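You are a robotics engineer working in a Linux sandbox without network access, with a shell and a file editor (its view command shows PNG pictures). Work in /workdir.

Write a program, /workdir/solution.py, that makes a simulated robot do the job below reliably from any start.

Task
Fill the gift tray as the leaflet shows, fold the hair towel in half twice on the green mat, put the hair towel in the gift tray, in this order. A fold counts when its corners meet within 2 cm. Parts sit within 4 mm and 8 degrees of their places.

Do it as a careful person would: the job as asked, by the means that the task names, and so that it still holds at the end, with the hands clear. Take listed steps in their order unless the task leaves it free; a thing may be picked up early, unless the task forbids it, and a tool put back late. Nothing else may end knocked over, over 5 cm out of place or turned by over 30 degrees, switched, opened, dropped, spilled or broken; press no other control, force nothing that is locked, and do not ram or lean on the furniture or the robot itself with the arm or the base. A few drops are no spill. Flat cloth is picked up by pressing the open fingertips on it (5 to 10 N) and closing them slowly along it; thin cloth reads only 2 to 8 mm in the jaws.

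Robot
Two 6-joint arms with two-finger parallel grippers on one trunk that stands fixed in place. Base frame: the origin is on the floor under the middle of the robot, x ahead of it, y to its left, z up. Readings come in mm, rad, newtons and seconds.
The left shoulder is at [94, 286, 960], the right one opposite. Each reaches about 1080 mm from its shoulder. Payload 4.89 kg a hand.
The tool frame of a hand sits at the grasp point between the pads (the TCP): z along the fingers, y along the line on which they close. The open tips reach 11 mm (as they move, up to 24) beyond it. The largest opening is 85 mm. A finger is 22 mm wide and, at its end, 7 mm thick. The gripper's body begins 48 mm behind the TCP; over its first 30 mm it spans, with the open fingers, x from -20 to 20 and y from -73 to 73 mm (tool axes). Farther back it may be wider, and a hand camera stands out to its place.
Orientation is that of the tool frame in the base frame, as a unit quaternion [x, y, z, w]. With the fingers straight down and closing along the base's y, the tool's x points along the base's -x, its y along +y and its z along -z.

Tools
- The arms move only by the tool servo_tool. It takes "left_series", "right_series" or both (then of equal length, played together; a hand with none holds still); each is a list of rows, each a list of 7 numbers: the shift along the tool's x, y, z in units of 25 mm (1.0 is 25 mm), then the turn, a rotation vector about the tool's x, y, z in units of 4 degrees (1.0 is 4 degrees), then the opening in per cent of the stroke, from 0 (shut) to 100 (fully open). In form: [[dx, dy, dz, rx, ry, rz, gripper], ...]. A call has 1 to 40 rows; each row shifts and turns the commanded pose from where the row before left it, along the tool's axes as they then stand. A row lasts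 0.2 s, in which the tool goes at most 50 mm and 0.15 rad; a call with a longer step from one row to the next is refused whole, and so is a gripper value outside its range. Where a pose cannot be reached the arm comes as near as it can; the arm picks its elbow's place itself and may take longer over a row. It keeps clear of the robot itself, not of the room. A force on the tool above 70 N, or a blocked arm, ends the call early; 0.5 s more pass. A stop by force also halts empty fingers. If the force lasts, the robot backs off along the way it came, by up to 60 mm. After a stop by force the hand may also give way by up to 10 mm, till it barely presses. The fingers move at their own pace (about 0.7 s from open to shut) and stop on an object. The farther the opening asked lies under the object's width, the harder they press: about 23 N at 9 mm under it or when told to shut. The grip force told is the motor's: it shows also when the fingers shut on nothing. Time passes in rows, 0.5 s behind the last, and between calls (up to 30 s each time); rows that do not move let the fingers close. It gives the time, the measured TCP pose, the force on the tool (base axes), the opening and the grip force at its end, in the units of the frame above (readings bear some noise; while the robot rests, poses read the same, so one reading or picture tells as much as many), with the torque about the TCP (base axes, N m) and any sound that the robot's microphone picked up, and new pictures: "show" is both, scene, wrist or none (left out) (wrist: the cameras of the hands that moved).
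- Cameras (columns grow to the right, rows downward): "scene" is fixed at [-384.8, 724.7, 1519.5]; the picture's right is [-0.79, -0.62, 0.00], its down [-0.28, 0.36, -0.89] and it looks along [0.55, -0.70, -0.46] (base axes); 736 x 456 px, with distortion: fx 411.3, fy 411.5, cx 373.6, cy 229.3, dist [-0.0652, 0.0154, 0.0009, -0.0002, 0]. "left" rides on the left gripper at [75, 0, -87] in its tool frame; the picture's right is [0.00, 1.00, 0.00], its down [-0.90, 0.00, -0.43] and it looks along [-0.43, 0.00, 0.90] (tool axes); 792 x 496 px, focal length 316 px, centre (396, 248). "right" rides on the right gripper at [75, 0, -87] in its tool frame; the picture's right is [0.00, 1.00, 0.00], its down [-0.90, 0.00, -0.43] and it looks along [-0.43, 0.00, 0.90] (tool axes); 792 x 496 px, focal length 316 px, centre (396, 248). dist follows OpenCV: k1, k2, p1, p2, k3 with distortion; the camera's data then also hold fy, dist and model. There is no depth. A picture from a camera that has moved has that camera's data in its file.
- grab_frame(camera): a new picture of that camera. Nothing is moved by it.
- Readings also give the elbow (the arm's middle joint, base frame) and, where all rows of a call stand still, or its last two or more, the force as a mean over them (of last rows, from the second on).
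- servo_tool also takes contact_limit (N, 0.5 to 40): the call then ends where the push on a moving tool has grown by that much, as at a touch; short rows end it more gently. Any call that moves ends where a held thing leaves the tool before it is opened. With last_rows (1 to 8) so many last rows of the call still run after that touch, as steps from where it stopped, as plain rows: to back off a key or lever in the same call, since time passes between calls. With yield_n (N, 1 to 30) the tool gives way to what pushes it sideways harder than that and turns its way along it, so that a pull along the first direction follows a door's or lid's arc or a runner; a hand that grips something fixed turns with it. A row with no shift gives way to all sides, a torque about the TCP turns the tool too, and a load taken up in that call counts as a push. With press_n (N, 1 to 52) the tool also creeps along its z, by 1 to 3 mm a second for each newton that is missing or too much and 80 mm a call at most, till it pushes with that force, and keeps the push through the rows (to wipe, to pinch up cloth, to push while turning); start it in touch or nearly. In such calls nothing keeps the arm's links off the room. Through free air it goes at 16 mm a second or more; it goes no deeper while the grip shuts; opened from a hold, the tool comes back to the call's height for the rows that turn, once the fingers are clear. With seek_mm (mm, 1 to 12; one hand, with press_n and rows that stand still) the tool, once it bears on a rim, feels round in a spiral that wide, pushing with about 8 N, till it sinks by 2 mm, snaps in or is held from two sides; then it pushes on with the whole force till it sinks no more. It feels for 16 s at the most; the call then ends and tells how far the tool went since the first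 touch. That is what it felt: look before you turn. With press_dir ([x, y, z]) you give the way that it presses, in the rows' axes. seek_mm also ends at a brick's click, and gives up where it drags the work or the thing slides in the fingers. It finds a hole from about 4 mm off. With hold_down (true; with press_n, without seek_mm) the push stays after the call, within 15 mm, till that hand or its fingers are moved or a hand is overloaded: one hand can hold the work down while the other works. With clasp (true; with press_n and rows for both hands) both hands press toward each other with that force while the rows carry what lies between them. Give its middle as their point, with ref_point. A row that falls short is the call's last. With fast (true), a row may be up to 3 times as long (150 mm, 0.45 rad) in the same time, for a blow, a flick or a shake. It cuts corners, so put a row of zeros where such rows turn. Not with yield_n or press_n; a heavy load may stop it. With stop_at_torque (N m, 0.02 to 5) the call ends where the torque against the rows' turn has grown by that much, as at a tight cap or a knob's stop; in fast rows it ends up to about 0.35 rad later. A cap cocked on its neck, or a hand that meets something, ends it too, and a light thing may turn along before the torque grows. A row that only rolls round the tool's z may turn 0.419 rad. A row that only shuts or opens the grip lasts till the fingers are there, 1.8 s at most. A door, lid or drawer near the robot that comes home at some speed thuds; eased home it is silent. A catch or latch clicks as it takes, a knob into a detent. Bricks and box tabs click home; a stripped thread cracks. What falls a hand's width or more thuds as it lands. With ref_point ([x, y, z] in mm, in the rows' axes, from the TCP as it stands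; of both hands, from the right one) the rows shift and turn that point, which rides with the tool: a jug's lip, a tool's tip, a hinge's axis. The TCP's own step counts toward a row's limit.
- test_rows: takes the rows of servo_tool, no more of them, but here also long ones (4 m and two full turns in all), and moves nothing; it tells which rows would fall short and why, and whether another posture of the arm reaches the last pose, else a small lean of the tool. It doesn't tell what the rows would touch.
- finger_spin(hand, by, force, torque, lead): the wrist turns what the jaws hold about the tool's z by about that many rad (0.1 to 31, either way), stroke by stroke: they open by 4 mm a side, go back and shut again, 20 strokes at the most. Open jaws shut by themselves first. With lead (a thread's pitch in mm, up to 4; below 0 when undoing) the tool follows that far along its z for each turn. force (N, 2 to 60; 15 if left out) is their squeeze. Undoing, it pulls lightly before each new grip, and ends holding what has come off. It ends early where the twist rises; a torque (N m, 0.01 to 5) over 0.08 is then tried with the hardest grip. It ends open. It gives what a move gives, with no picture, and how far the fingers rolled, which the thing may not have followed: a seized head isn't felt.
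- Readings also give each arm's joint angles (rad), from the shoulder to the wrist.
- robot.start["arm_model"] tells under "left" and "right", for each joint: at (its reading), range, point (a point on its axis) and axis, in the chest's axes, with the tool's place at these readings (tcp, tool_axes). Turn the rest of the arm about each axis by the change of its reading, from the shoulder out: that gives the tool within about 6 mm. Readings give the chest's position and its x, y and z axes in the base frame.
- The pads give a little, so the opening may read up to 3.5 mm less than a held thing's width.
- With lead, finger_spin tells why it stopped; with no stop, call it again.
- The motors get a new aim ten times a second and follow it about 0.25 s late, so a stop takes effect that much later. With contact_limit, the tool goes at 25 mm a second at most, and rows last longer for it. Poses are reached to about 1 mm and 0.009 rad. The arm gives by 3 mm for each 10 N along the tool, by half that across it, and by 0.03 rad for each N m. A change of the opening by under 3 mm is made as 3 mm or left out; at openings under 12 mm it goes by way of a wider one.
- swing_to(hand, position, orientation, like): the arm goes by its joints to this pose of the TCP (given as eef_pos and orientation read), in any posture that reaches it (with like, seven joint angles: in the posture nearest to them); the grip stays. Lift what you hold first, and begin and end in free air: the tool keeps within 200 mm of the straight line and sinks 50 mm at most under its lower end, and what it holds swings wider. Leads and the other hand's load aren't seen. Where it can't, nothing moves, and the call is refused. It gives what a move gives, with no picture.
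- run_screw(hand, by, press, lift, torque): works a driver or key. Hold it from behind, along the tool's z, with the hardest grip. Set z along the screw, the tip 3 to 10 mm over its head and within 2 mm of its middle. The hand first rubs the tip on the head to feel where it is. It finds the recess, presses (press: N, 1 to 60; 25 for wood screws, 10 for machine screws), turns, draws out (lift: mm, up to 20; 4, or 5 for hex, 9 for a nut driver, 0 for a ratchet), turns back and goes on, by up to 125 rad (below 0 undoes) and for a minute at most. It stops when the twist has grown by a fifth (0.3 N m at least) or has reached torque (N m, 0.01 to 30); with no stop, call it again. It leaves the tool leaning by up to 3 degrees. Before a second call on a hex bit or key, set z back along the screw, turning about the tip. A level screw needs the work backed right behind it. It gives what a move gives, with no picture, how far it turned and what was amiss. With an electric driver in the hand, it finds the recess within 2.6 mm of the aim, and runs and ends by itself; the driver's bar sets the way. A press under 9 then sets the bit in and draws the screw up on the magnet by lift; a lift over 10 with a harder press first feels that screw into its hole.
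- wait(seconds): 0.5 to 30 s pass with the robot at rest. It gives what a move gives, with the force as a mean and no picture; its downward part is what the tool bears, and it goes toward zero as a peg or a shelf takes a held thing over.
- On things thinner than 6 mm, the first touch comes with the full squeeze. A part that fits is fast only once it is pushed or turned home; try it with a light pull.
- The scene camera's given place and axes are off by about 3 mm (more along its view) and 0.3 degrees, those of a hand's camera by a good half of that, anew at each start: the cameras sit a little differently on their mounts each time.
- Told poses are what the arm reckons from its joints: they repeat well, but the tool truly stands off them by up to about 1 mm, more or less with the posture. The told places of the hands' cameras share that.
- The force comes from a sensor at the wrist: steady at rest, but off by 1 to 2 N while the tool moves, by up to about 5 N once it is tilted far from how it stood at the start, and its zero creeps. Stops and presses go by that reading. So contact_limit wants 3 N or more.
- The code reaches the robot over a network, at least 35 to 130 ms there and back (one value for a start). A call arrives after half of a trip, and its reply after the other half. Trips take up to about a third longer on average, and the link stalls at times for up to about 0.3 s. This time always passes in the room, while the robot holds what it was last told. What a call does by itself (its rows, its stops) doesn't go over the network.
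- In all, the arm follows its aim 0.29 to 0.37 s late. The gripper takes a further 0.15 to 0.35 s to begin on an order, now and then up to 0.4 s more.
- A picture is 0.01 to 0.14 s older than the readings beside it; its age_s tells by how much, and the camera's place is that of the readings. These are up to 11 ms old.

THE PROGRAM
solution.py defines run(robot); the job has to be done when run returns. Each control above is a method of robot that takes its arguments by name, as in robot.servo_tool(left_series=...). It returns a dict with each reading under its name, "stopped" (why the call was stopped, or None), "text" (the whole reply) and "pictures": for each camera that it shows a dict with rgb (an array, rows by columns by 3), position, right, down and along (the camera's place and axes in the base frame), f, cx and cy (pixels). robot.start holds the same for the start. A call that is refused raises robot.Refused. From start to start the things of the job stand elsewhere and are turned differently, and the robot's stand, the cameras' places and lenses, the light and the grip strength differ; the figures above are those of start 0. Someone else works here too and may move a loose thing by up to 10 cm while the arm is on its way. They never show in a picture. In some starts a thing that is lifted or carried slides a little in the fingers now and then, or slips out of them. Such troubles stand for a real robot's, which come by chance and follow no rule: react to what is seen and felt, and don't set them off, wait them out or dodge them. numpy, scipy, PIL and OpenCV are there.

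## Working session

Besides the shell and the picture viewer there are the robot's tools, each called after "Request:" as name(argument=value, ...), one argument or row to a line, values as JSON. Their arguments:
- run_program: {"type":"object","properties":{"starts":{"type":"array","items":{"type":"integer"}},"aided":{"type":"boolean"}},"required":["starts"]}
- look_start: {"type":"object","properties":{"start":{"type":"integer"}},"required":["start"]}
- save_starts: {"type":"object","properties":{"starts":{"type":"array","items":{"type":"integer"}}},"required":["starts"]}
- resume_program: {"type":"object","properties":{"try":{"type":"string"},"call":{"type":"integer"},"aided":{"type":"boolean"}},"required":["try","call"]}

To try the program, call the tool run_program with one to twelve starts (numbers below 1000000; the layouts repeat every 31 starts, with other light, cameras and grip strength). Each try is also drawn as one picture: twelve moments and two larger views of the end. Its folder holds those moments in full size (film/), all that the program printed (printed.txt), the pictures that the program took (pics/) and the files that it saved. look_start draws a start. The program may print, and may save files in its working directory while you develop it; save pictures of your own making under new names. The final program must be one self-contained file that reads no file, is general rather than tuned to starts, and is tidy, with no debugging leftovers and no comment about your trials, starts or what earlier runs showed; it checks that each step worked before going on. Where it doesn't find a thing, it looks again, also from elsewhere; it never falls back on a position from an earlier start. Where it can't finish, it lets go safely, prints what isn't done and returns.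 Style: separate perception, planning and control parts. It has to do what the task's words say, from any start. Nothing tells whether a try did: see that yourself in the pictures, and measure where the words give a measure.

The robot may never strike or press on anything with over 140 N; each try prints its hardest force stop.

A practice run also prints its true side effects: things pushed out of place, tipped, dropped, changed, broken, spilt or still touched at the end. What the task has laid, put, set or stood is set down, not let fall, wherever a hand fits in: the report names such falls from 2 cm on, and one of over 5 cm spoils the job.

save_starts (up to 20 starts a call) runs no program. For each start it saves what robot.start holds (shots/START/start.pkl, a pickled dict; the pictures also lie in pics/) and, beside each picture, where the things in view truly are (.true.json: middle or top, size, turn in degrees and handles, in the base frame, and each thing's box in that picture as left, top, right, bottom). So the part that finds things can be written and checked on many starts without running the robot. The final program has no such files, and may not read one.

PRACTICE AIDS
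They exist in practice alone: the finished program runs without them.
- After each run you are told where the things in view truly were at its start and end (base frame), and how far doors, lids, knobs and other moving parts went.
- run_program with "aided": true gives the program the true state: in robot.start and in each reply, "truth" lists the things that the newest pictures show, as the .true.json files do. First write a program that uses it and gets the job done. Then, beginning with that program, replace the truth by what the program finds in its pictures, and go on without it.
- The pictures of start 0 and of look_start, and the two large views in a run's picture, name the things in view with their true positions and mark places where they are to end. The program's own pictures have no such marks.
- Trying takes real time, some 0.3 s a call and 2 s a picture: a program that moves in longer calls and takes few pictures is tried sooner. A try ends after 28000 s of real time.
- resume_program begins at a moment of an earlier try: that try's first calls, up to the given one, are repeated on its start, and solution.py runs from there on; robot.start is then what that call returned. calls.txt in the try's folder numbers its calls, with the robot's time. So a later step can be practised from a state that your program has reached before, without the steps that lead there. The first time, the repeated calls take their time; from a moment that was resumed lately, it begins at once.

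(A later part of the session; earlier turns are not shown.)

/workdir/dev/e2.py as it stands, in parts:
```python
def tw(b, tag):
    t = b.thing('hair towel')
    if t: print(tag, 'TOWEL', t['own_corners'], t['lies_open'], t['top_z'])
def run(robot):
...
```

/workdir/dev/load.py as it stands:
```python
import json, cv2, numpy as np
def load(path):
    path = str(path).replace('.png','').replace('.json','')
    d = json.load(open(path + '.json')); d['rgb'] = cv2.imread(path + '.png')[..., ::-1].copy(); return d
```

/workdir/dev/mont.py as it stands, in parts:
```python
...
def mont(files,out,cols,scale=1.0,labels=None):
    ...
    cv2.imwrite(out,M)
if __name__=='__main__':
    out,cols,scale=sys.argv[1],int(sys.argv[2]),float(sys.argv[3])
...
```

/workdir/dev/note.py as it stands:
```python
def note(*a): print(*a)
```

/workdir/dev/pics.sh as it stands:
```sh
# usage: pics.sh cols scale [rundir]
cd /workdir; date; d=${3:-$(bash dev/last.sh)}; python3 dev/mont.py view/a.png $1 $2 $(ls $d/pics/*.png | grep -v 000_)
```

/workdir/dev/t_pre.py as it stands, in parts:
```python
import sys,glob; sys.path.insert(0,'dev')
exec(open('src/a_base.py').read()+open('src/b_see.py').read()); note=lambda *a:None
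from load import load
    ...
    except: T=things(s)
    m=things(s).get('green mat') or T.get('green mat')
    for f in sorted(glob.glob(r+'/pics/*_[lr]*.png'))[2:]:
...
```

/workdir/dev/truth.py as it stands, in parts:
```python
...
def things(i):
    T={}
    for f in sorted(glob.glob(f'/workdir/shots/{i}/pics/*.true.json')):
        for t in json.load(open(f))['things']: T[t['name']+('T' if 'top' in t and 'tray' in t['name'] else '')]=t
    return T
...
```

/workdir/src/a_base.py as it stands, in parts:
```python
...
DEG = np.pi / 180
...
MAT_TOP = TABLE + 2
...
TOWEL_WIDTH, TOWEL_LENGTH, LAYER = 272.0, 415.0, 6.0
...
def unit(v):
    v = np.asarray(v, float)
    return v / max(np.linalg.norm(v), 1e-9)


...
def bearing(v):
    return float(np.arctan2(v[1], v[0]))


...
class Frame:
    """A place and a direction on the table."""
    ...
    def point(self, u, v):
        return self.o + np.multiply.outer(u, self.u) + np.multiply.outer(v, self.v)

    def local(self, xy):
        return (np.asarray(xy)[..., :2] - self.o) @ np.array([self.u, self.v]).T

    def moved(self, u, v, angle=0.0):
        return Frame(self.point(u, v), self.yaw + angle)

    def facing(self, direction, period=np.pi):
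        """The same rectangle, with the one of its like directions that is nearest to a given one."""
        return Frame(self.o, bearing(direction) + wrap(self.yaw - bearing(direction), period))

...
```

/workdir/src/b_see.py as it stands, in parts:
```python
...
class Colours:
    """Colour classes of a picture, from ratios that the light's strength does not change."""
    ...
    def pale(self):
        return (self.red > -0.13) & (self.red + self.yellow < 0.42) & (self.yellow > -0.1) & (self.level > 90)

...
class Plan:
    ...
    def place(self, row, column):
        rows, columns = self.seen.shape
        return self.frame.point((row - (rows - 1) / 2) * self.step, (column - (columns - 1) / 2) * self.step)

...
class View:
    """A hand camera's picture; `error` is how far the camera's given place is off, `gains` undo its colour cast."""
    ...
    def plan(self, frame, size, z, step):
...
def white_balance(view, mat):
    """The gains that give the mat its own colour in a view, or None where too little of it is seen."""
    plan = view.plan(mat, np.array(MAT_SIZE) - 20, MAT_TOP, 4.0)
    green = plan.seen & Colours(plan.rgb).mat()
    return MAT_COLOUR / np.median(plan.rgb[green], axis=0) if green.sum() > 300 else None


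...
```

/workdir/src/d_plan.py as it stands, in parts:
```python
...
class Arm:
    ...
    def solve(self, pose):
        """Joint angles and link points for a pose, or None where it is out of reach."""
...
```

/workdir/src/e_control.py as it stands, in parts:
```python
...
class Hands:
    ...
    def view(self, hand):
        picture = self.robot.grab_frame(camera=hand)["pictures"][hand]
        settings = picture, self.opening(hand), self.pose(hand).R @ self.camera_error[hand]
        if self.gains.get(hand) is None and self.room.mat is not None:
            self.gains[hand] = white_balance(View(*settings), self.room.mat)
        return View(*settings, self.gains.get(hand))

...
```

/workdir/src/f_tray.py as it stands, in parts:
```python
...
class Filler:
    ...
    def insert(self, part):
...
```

View /workdir/view/a.png

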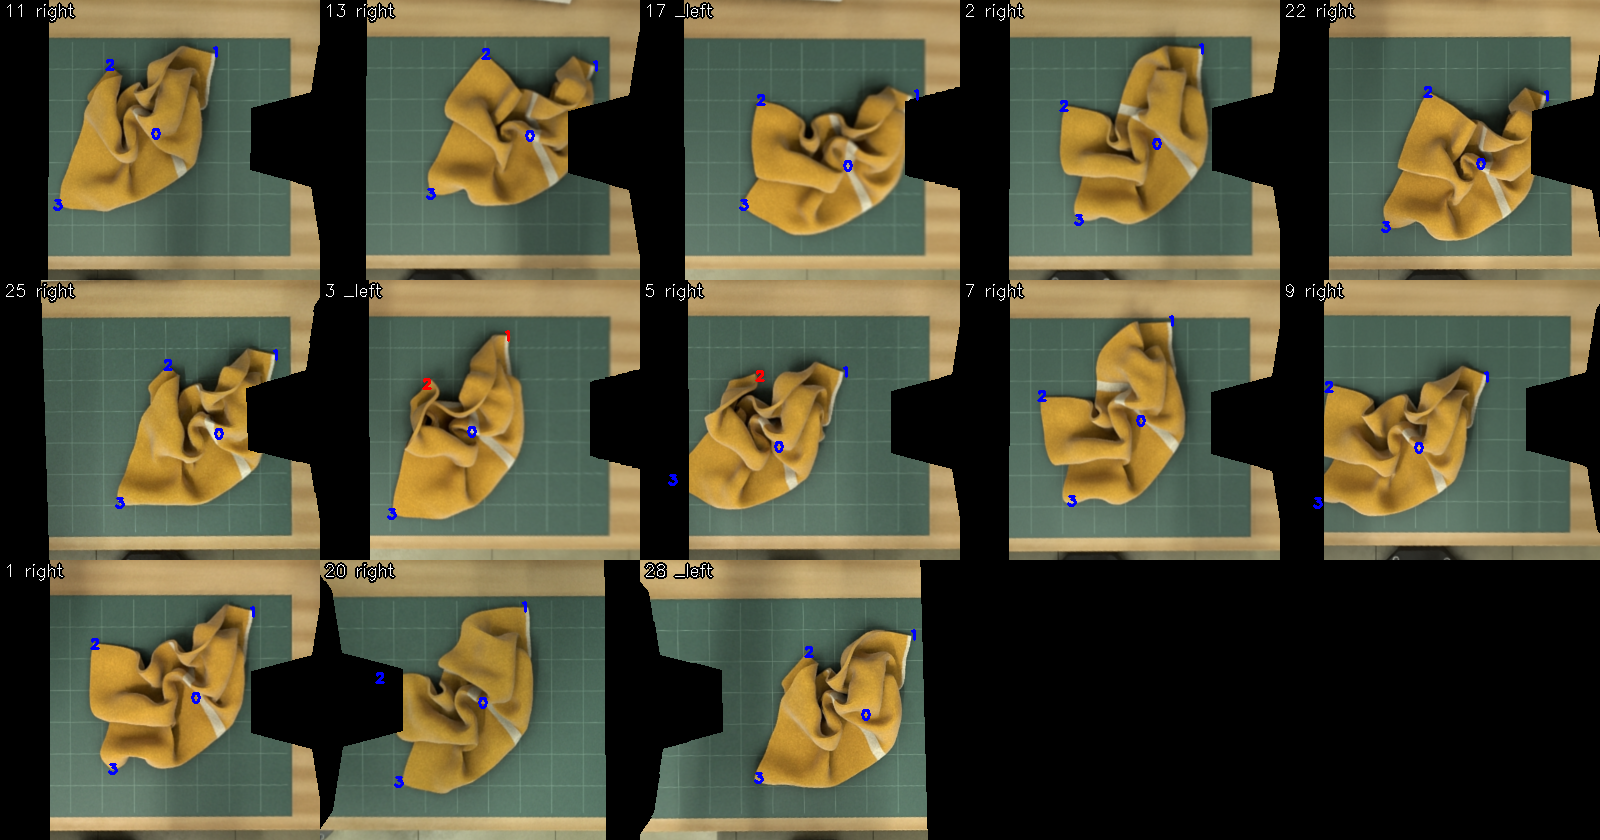

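```bash
cd /workdir
cat > src/c_cloth.py <<'E'
def view_shift(first, second, around, size):
    """How far the table appears shifted in one view against another from the same place, or None."""
    step, reach = 0.5, 24

    def detail(view):
        level = np.log(view.plan(around, (size, size), MAT_TOP, step).rgb.mean(-1) + 4)
        return level - cv2.GaussianBlur(level, (0, 0), 4 / step)

    likeness = cv2.matchTemplate(detail(first), detail(second)[reach:-reach, reach:-reach], cv2.TM_CCOEFF_NORMED)
    rows, columns = np.array(np.unravel_index(likeness.argmax(), likeness.shape)) - reach
    note('shift', rows * step, columns * step, round(float(likeness.max()), 2))
    return around.point(rows * step, columns * step) - around.o if likeness.max() > 0.4 else None


@dataclass
class Corner:
    tip: np.ndarray
    outward: np.ndarray
    angle: float


@dataclass
class Sheet:
    """Cloth that lies as a rectangle; its corners are near right, far right, far left and near left."""
    corners: np.ndarray

    @property
    def frame(self):
        a, b, c, d = self.corners
        return Frame(self.corners.mean(0), bearing(c + d - a - b) - np.pi / 2)

    @property
    def sides(self):
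        """The widths at the right and left end, then the lengths of the near and far edge."""
        return np.linalg.norm(self.corners[[0, 3, 0, 1]] - self.corners[[1, 2, 3, 2]], axis=1)

    def measures(self, size, slack):
        return bool((np.abs(self.sides - np.repeat(size, 2)) < np.repeat(slack, 2)).all())


class Cloth:
    """The towel's outline at a height, as all the given views agree on it."""

    STEP = 1.5

    def __init__(self, views, around, z):
        plans = [view.plan(around, (800, 1000), z, self.STEP) for view in views]
        seen = np.any([plan.seen for plan in plans], axis=0)
        mask = seen & np.all([self.towel_mask(plan) | ~plan.seen for plan in plans], axis=0)
        contours, _ = cv2.findContours(np.uint8(mask), cv2.RETR_EXTERNAL, cv2.CHAIN_APPROX_NONE)
        contour = max(contours, key=cv2.contourArea, default=np.zeros((1, 1, 2), np.int32))
        columns, rows = contour[:, 0].T
        self.area = cv2.contourArea(contour) * self.STEP ** 2
        self.found = self.area > 0.1 * TOWEL_WIDTH * TOWEL_LENGTH
        self.outline = plans[0].place(rows, columns)
        self.hidden = ndimage.binary_dilation(~seen, iterations=3)[rows, columns]
        self.centre = (self.outline.min(0) + self.outline.max(0)) / 2

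    @classmethod
    def towel_mask(cls, plan):
        """Yellow terry together with the white hem and stripe that are woven into it."""
        colours = Colours(plan.rgb)
        terry = ndimage.binary_opening(colours.terry() & plan.seen, iterations=2)
        near = ndimage.distance_transform_edt(~terry) * cls.STEP < 14
        white = near & plan.seen & colours.pale()
        return ndimage.binary_opening(ndimage.binary_closing(terry | white, np.ones((5, 5))), np.ones((3, 3)))

    def tips(self):
        """The places where the outline comes to a point."""
        way = np.r_[0, np.cumsum(np.linalg.norm(np.diff(self.outline, axis=0), axis=1))]
        stations = np.arange(0, way[-1], 1.0)
        points = np.stack([np.interp(stations, way, values) for values in (*self.outline.T, self.hidden)], 1)
        line, hidden = ndimage.gaussian_filter1d(points[:, :2], 2, axis=0, mode="wrap"), points[:, 2]
        ahead, behind = (np.roll(line, shift, axis=0) - line for shift in (-36, 36))
        sense = np.sign(cv2.contourArea(np.float32(line), True))
        angles = sense * (np.arctan2(*behind.T[::-1]) - np.arctan2(*ahead.T[::-1])) % (2 * np.pi)
        pointed = (angles == ndimage.minimum_filter1d(angles, 51, mode="wrap")) & (angles < 140 * DEG)
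        return [Corner(line[k], -unit(unit(ahead[k]) + unit(behind[k])), angles[k])
                for k in np.flatnonzero(pointed & (hidden == 0))]

    def sheet(self, away):
        """The rectangle that the cloth fills, its far edge toward a direction; None if it fills none."""
        centre, size, angle = cv2.minAreaRect(np.float32(self.outline))
        frame = Frame(np.array(centre, float), (angle + 90 * (size[0] > size[1])) * DEG).facing(away)
        half, corners = np.sort(size) / 2, []
        for signs in np.array([[-1, -1], [1, -1], [1, 1], [-1, 1]]):
            inset = half - frame.local(self.outline[~self.hidden]) * signs
            lines = []
            for across, along in (inset.T, inset.T[::-1]):
                edge = (across < np.minimum(along, 35)) & (along > 18) & (along < 115)
                if edge.sum() < 25:
                    return None
                lines.append(np.polyfit(along[edge], across[edge], 1))
            (slope_u, inset_u), (slope_v, inset_v) = lines
            meeting = np.linalg.solve([[1, -slope_u], [-slope_v, 1]], [inset_u, inset_v])
            corners.append(frame.point(*(signs * (half - meeting))))
        corners = np.array(corners)
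        rounded = max(np.linalg.norm(self.outline - corner, axis=1).min() for corner in corners)
        filled = self.area / cv2.contourArea(np.float32(corners))
        self.dbg = round(rounded), round(filled, 2)
        return Sheet(corners) if rounded < 25 and 0.93 < filled < 1.06 else None


E
cat > dev/t_heap.py <<'E'
import sys,glob; sys.path.insert(0,'dev')
exec(open('src/a_base.py').read()+open('src/b_see.py').read()+open('src/c_cloth.py').read()); note=lambda *a:None
from load import load; from truth import things; from mont import mont
import pickle,time
def draw(v,M,C,extra=()):
    P=v.plan(M,(420,520),MAT_TOP+6,1.5); im=np.clip(P.rgb*P.seen[...,None],0,255).astype(np.uint8)[::-1,::-1,::-1].copy()
    px=lambda p:(np.array([173,140])-M.local(p)[...,::-1]/1.5).round().astype(np.int32)
    cv2.polylines(im,[px(C.outline)],True,(0,0,255),1)
    for c in C.tips(): cv2.line(im,tuple(px(c.tip)),tuple(px(c.tip-30*c.outward)),(255,0,0),2); cv2.putText(im,str(round(c.angle/DEG)),tuple(px(c.tip+12*c.outward)),0,0.35,(255,255,255),1)
    S=C.sheet(M.u)
    if S: cv2.polylines(im,[px(S.corners)],True,(0,255,0),1)
    return im
if __name__=='__main__':
  ims=[];L=[]
  for s in (11,13,2,3,7,28):
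    r=glob.glob(f'runs/03?_start{s}')[-1]; T=things(s); f=sorted(glob.glob(r+'/pics/*.png'))[-1]; d=load(f); m=T.get('green mat') or dict(top=[855,175],yaw=0)
    M=Frame(np.array(m['top'][:2]),m['yaw']*DEG+np.pi/2); v=View(d,0,0,white_balance(View(d,0),M)); t=time.time()
    C=Cloth([v],M,MAT_TOP+5); ims.append(draw(v,M.moved(0,-30),C));L.append(f'{s} {C.area/272/415:.2f}')
  print(time.time()-t)
  M=Frame(np.array([775,-155.]),0)
  for f in ['029_start0/flat','029_start124/flat','029_start124/fold1','029_start62/fold1','029_start124/fold2','029_start62/fold2']:
    try: d,T=pickle.load(open(f'runs/{f}.pkl','rb'))
    except Exception as e: print(e); continue
    v=View(d,30,0,white_balance(View(d,30),M)); C=Cloth([v],M,MAT_TOP+5); S=C.sheet(M.u); ims.append(draw(v,M,C)); L.append(f)
    print(f,getattr(C,'dbg',0),S and (S.corners.round().tolist(),S.sides.round()),[np.array(t['own_corners'])[:,:2].tolist() for t in T if 'towel' in t['name']])
  mont(ims,'view/a.png',4,1.0,L)
E
rm -f view/a.png; python3 dev/t_heap.py; ls runs/029*/*.pkl | tr '\n' ' '
```

```text
0.11241674423217773
029_start0/flat 0 None [[[660.0, -371.0], [934.0, -351.0], [919.0, 49.0], [648.0, 43.0]]]
029_start124/flat 0 None [[[659.0, -366.0], [933.0, -352.0], [920.0, 37.0], [649.0, 51.0]]]
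029_start124/fold1 (6, 0.91) None [[[829.0, -358.0], [835.0, -362.0], [825.0, 47.0], [819.0, 57.0]]]
029_start62/fold1 (9, 0.88) None [[[844.0, -358.0], [839.0, -367.0], [836.0, 45.0], [828.0, 59.0]]]
029_start124/fold2 (8, 1.01) ([[707.0, -363.0], [842.0, -356.0], [843.0, -138.0], [698.0, -149.0]], array([136., 146., 215., 218.])) [[[835.0, -348.0], [840.0, -352.0], [838.0, -347.0], [842.0, -335.0]]]
029_start62/fold2 (9, 0.95) ([[714.0, -367.0], [857.0, -359.0], [850.0, -136.0], [697.0, -149.0]], array([143., 153., 218., 223.])) [[[850.0, -346.0], [845.0, -357.0], [853.0, -347.0], [845.0, -340.0]]]
runs/029_start0/bay.pkl runs/029_start0/flat.pkl runs/029_start0/fold1.pkl runs/029_start0/fold2.pkl runs/029_start124/flat.pkl runs/029_start124/fold1.pkl runs/029_start124/fold2.pkl runs/029_start155/flat.pkl runs/029_start31/bay.pkl runs/029_start31/flat.pkl runs/029_start31/fold1.pkl runs/029_start31/fold2.pkl runs/029_start62/bay.pkl runs/029_start62/flat.pkl runs/029_start62/fold1.pkl runs/029_start62/fold2.pkl runs/029_start93/bay.pkl runs/029_start93/flat.pkl runs/029_start93/fold1.pkl runs/029_start93/fold2.pkl 
```

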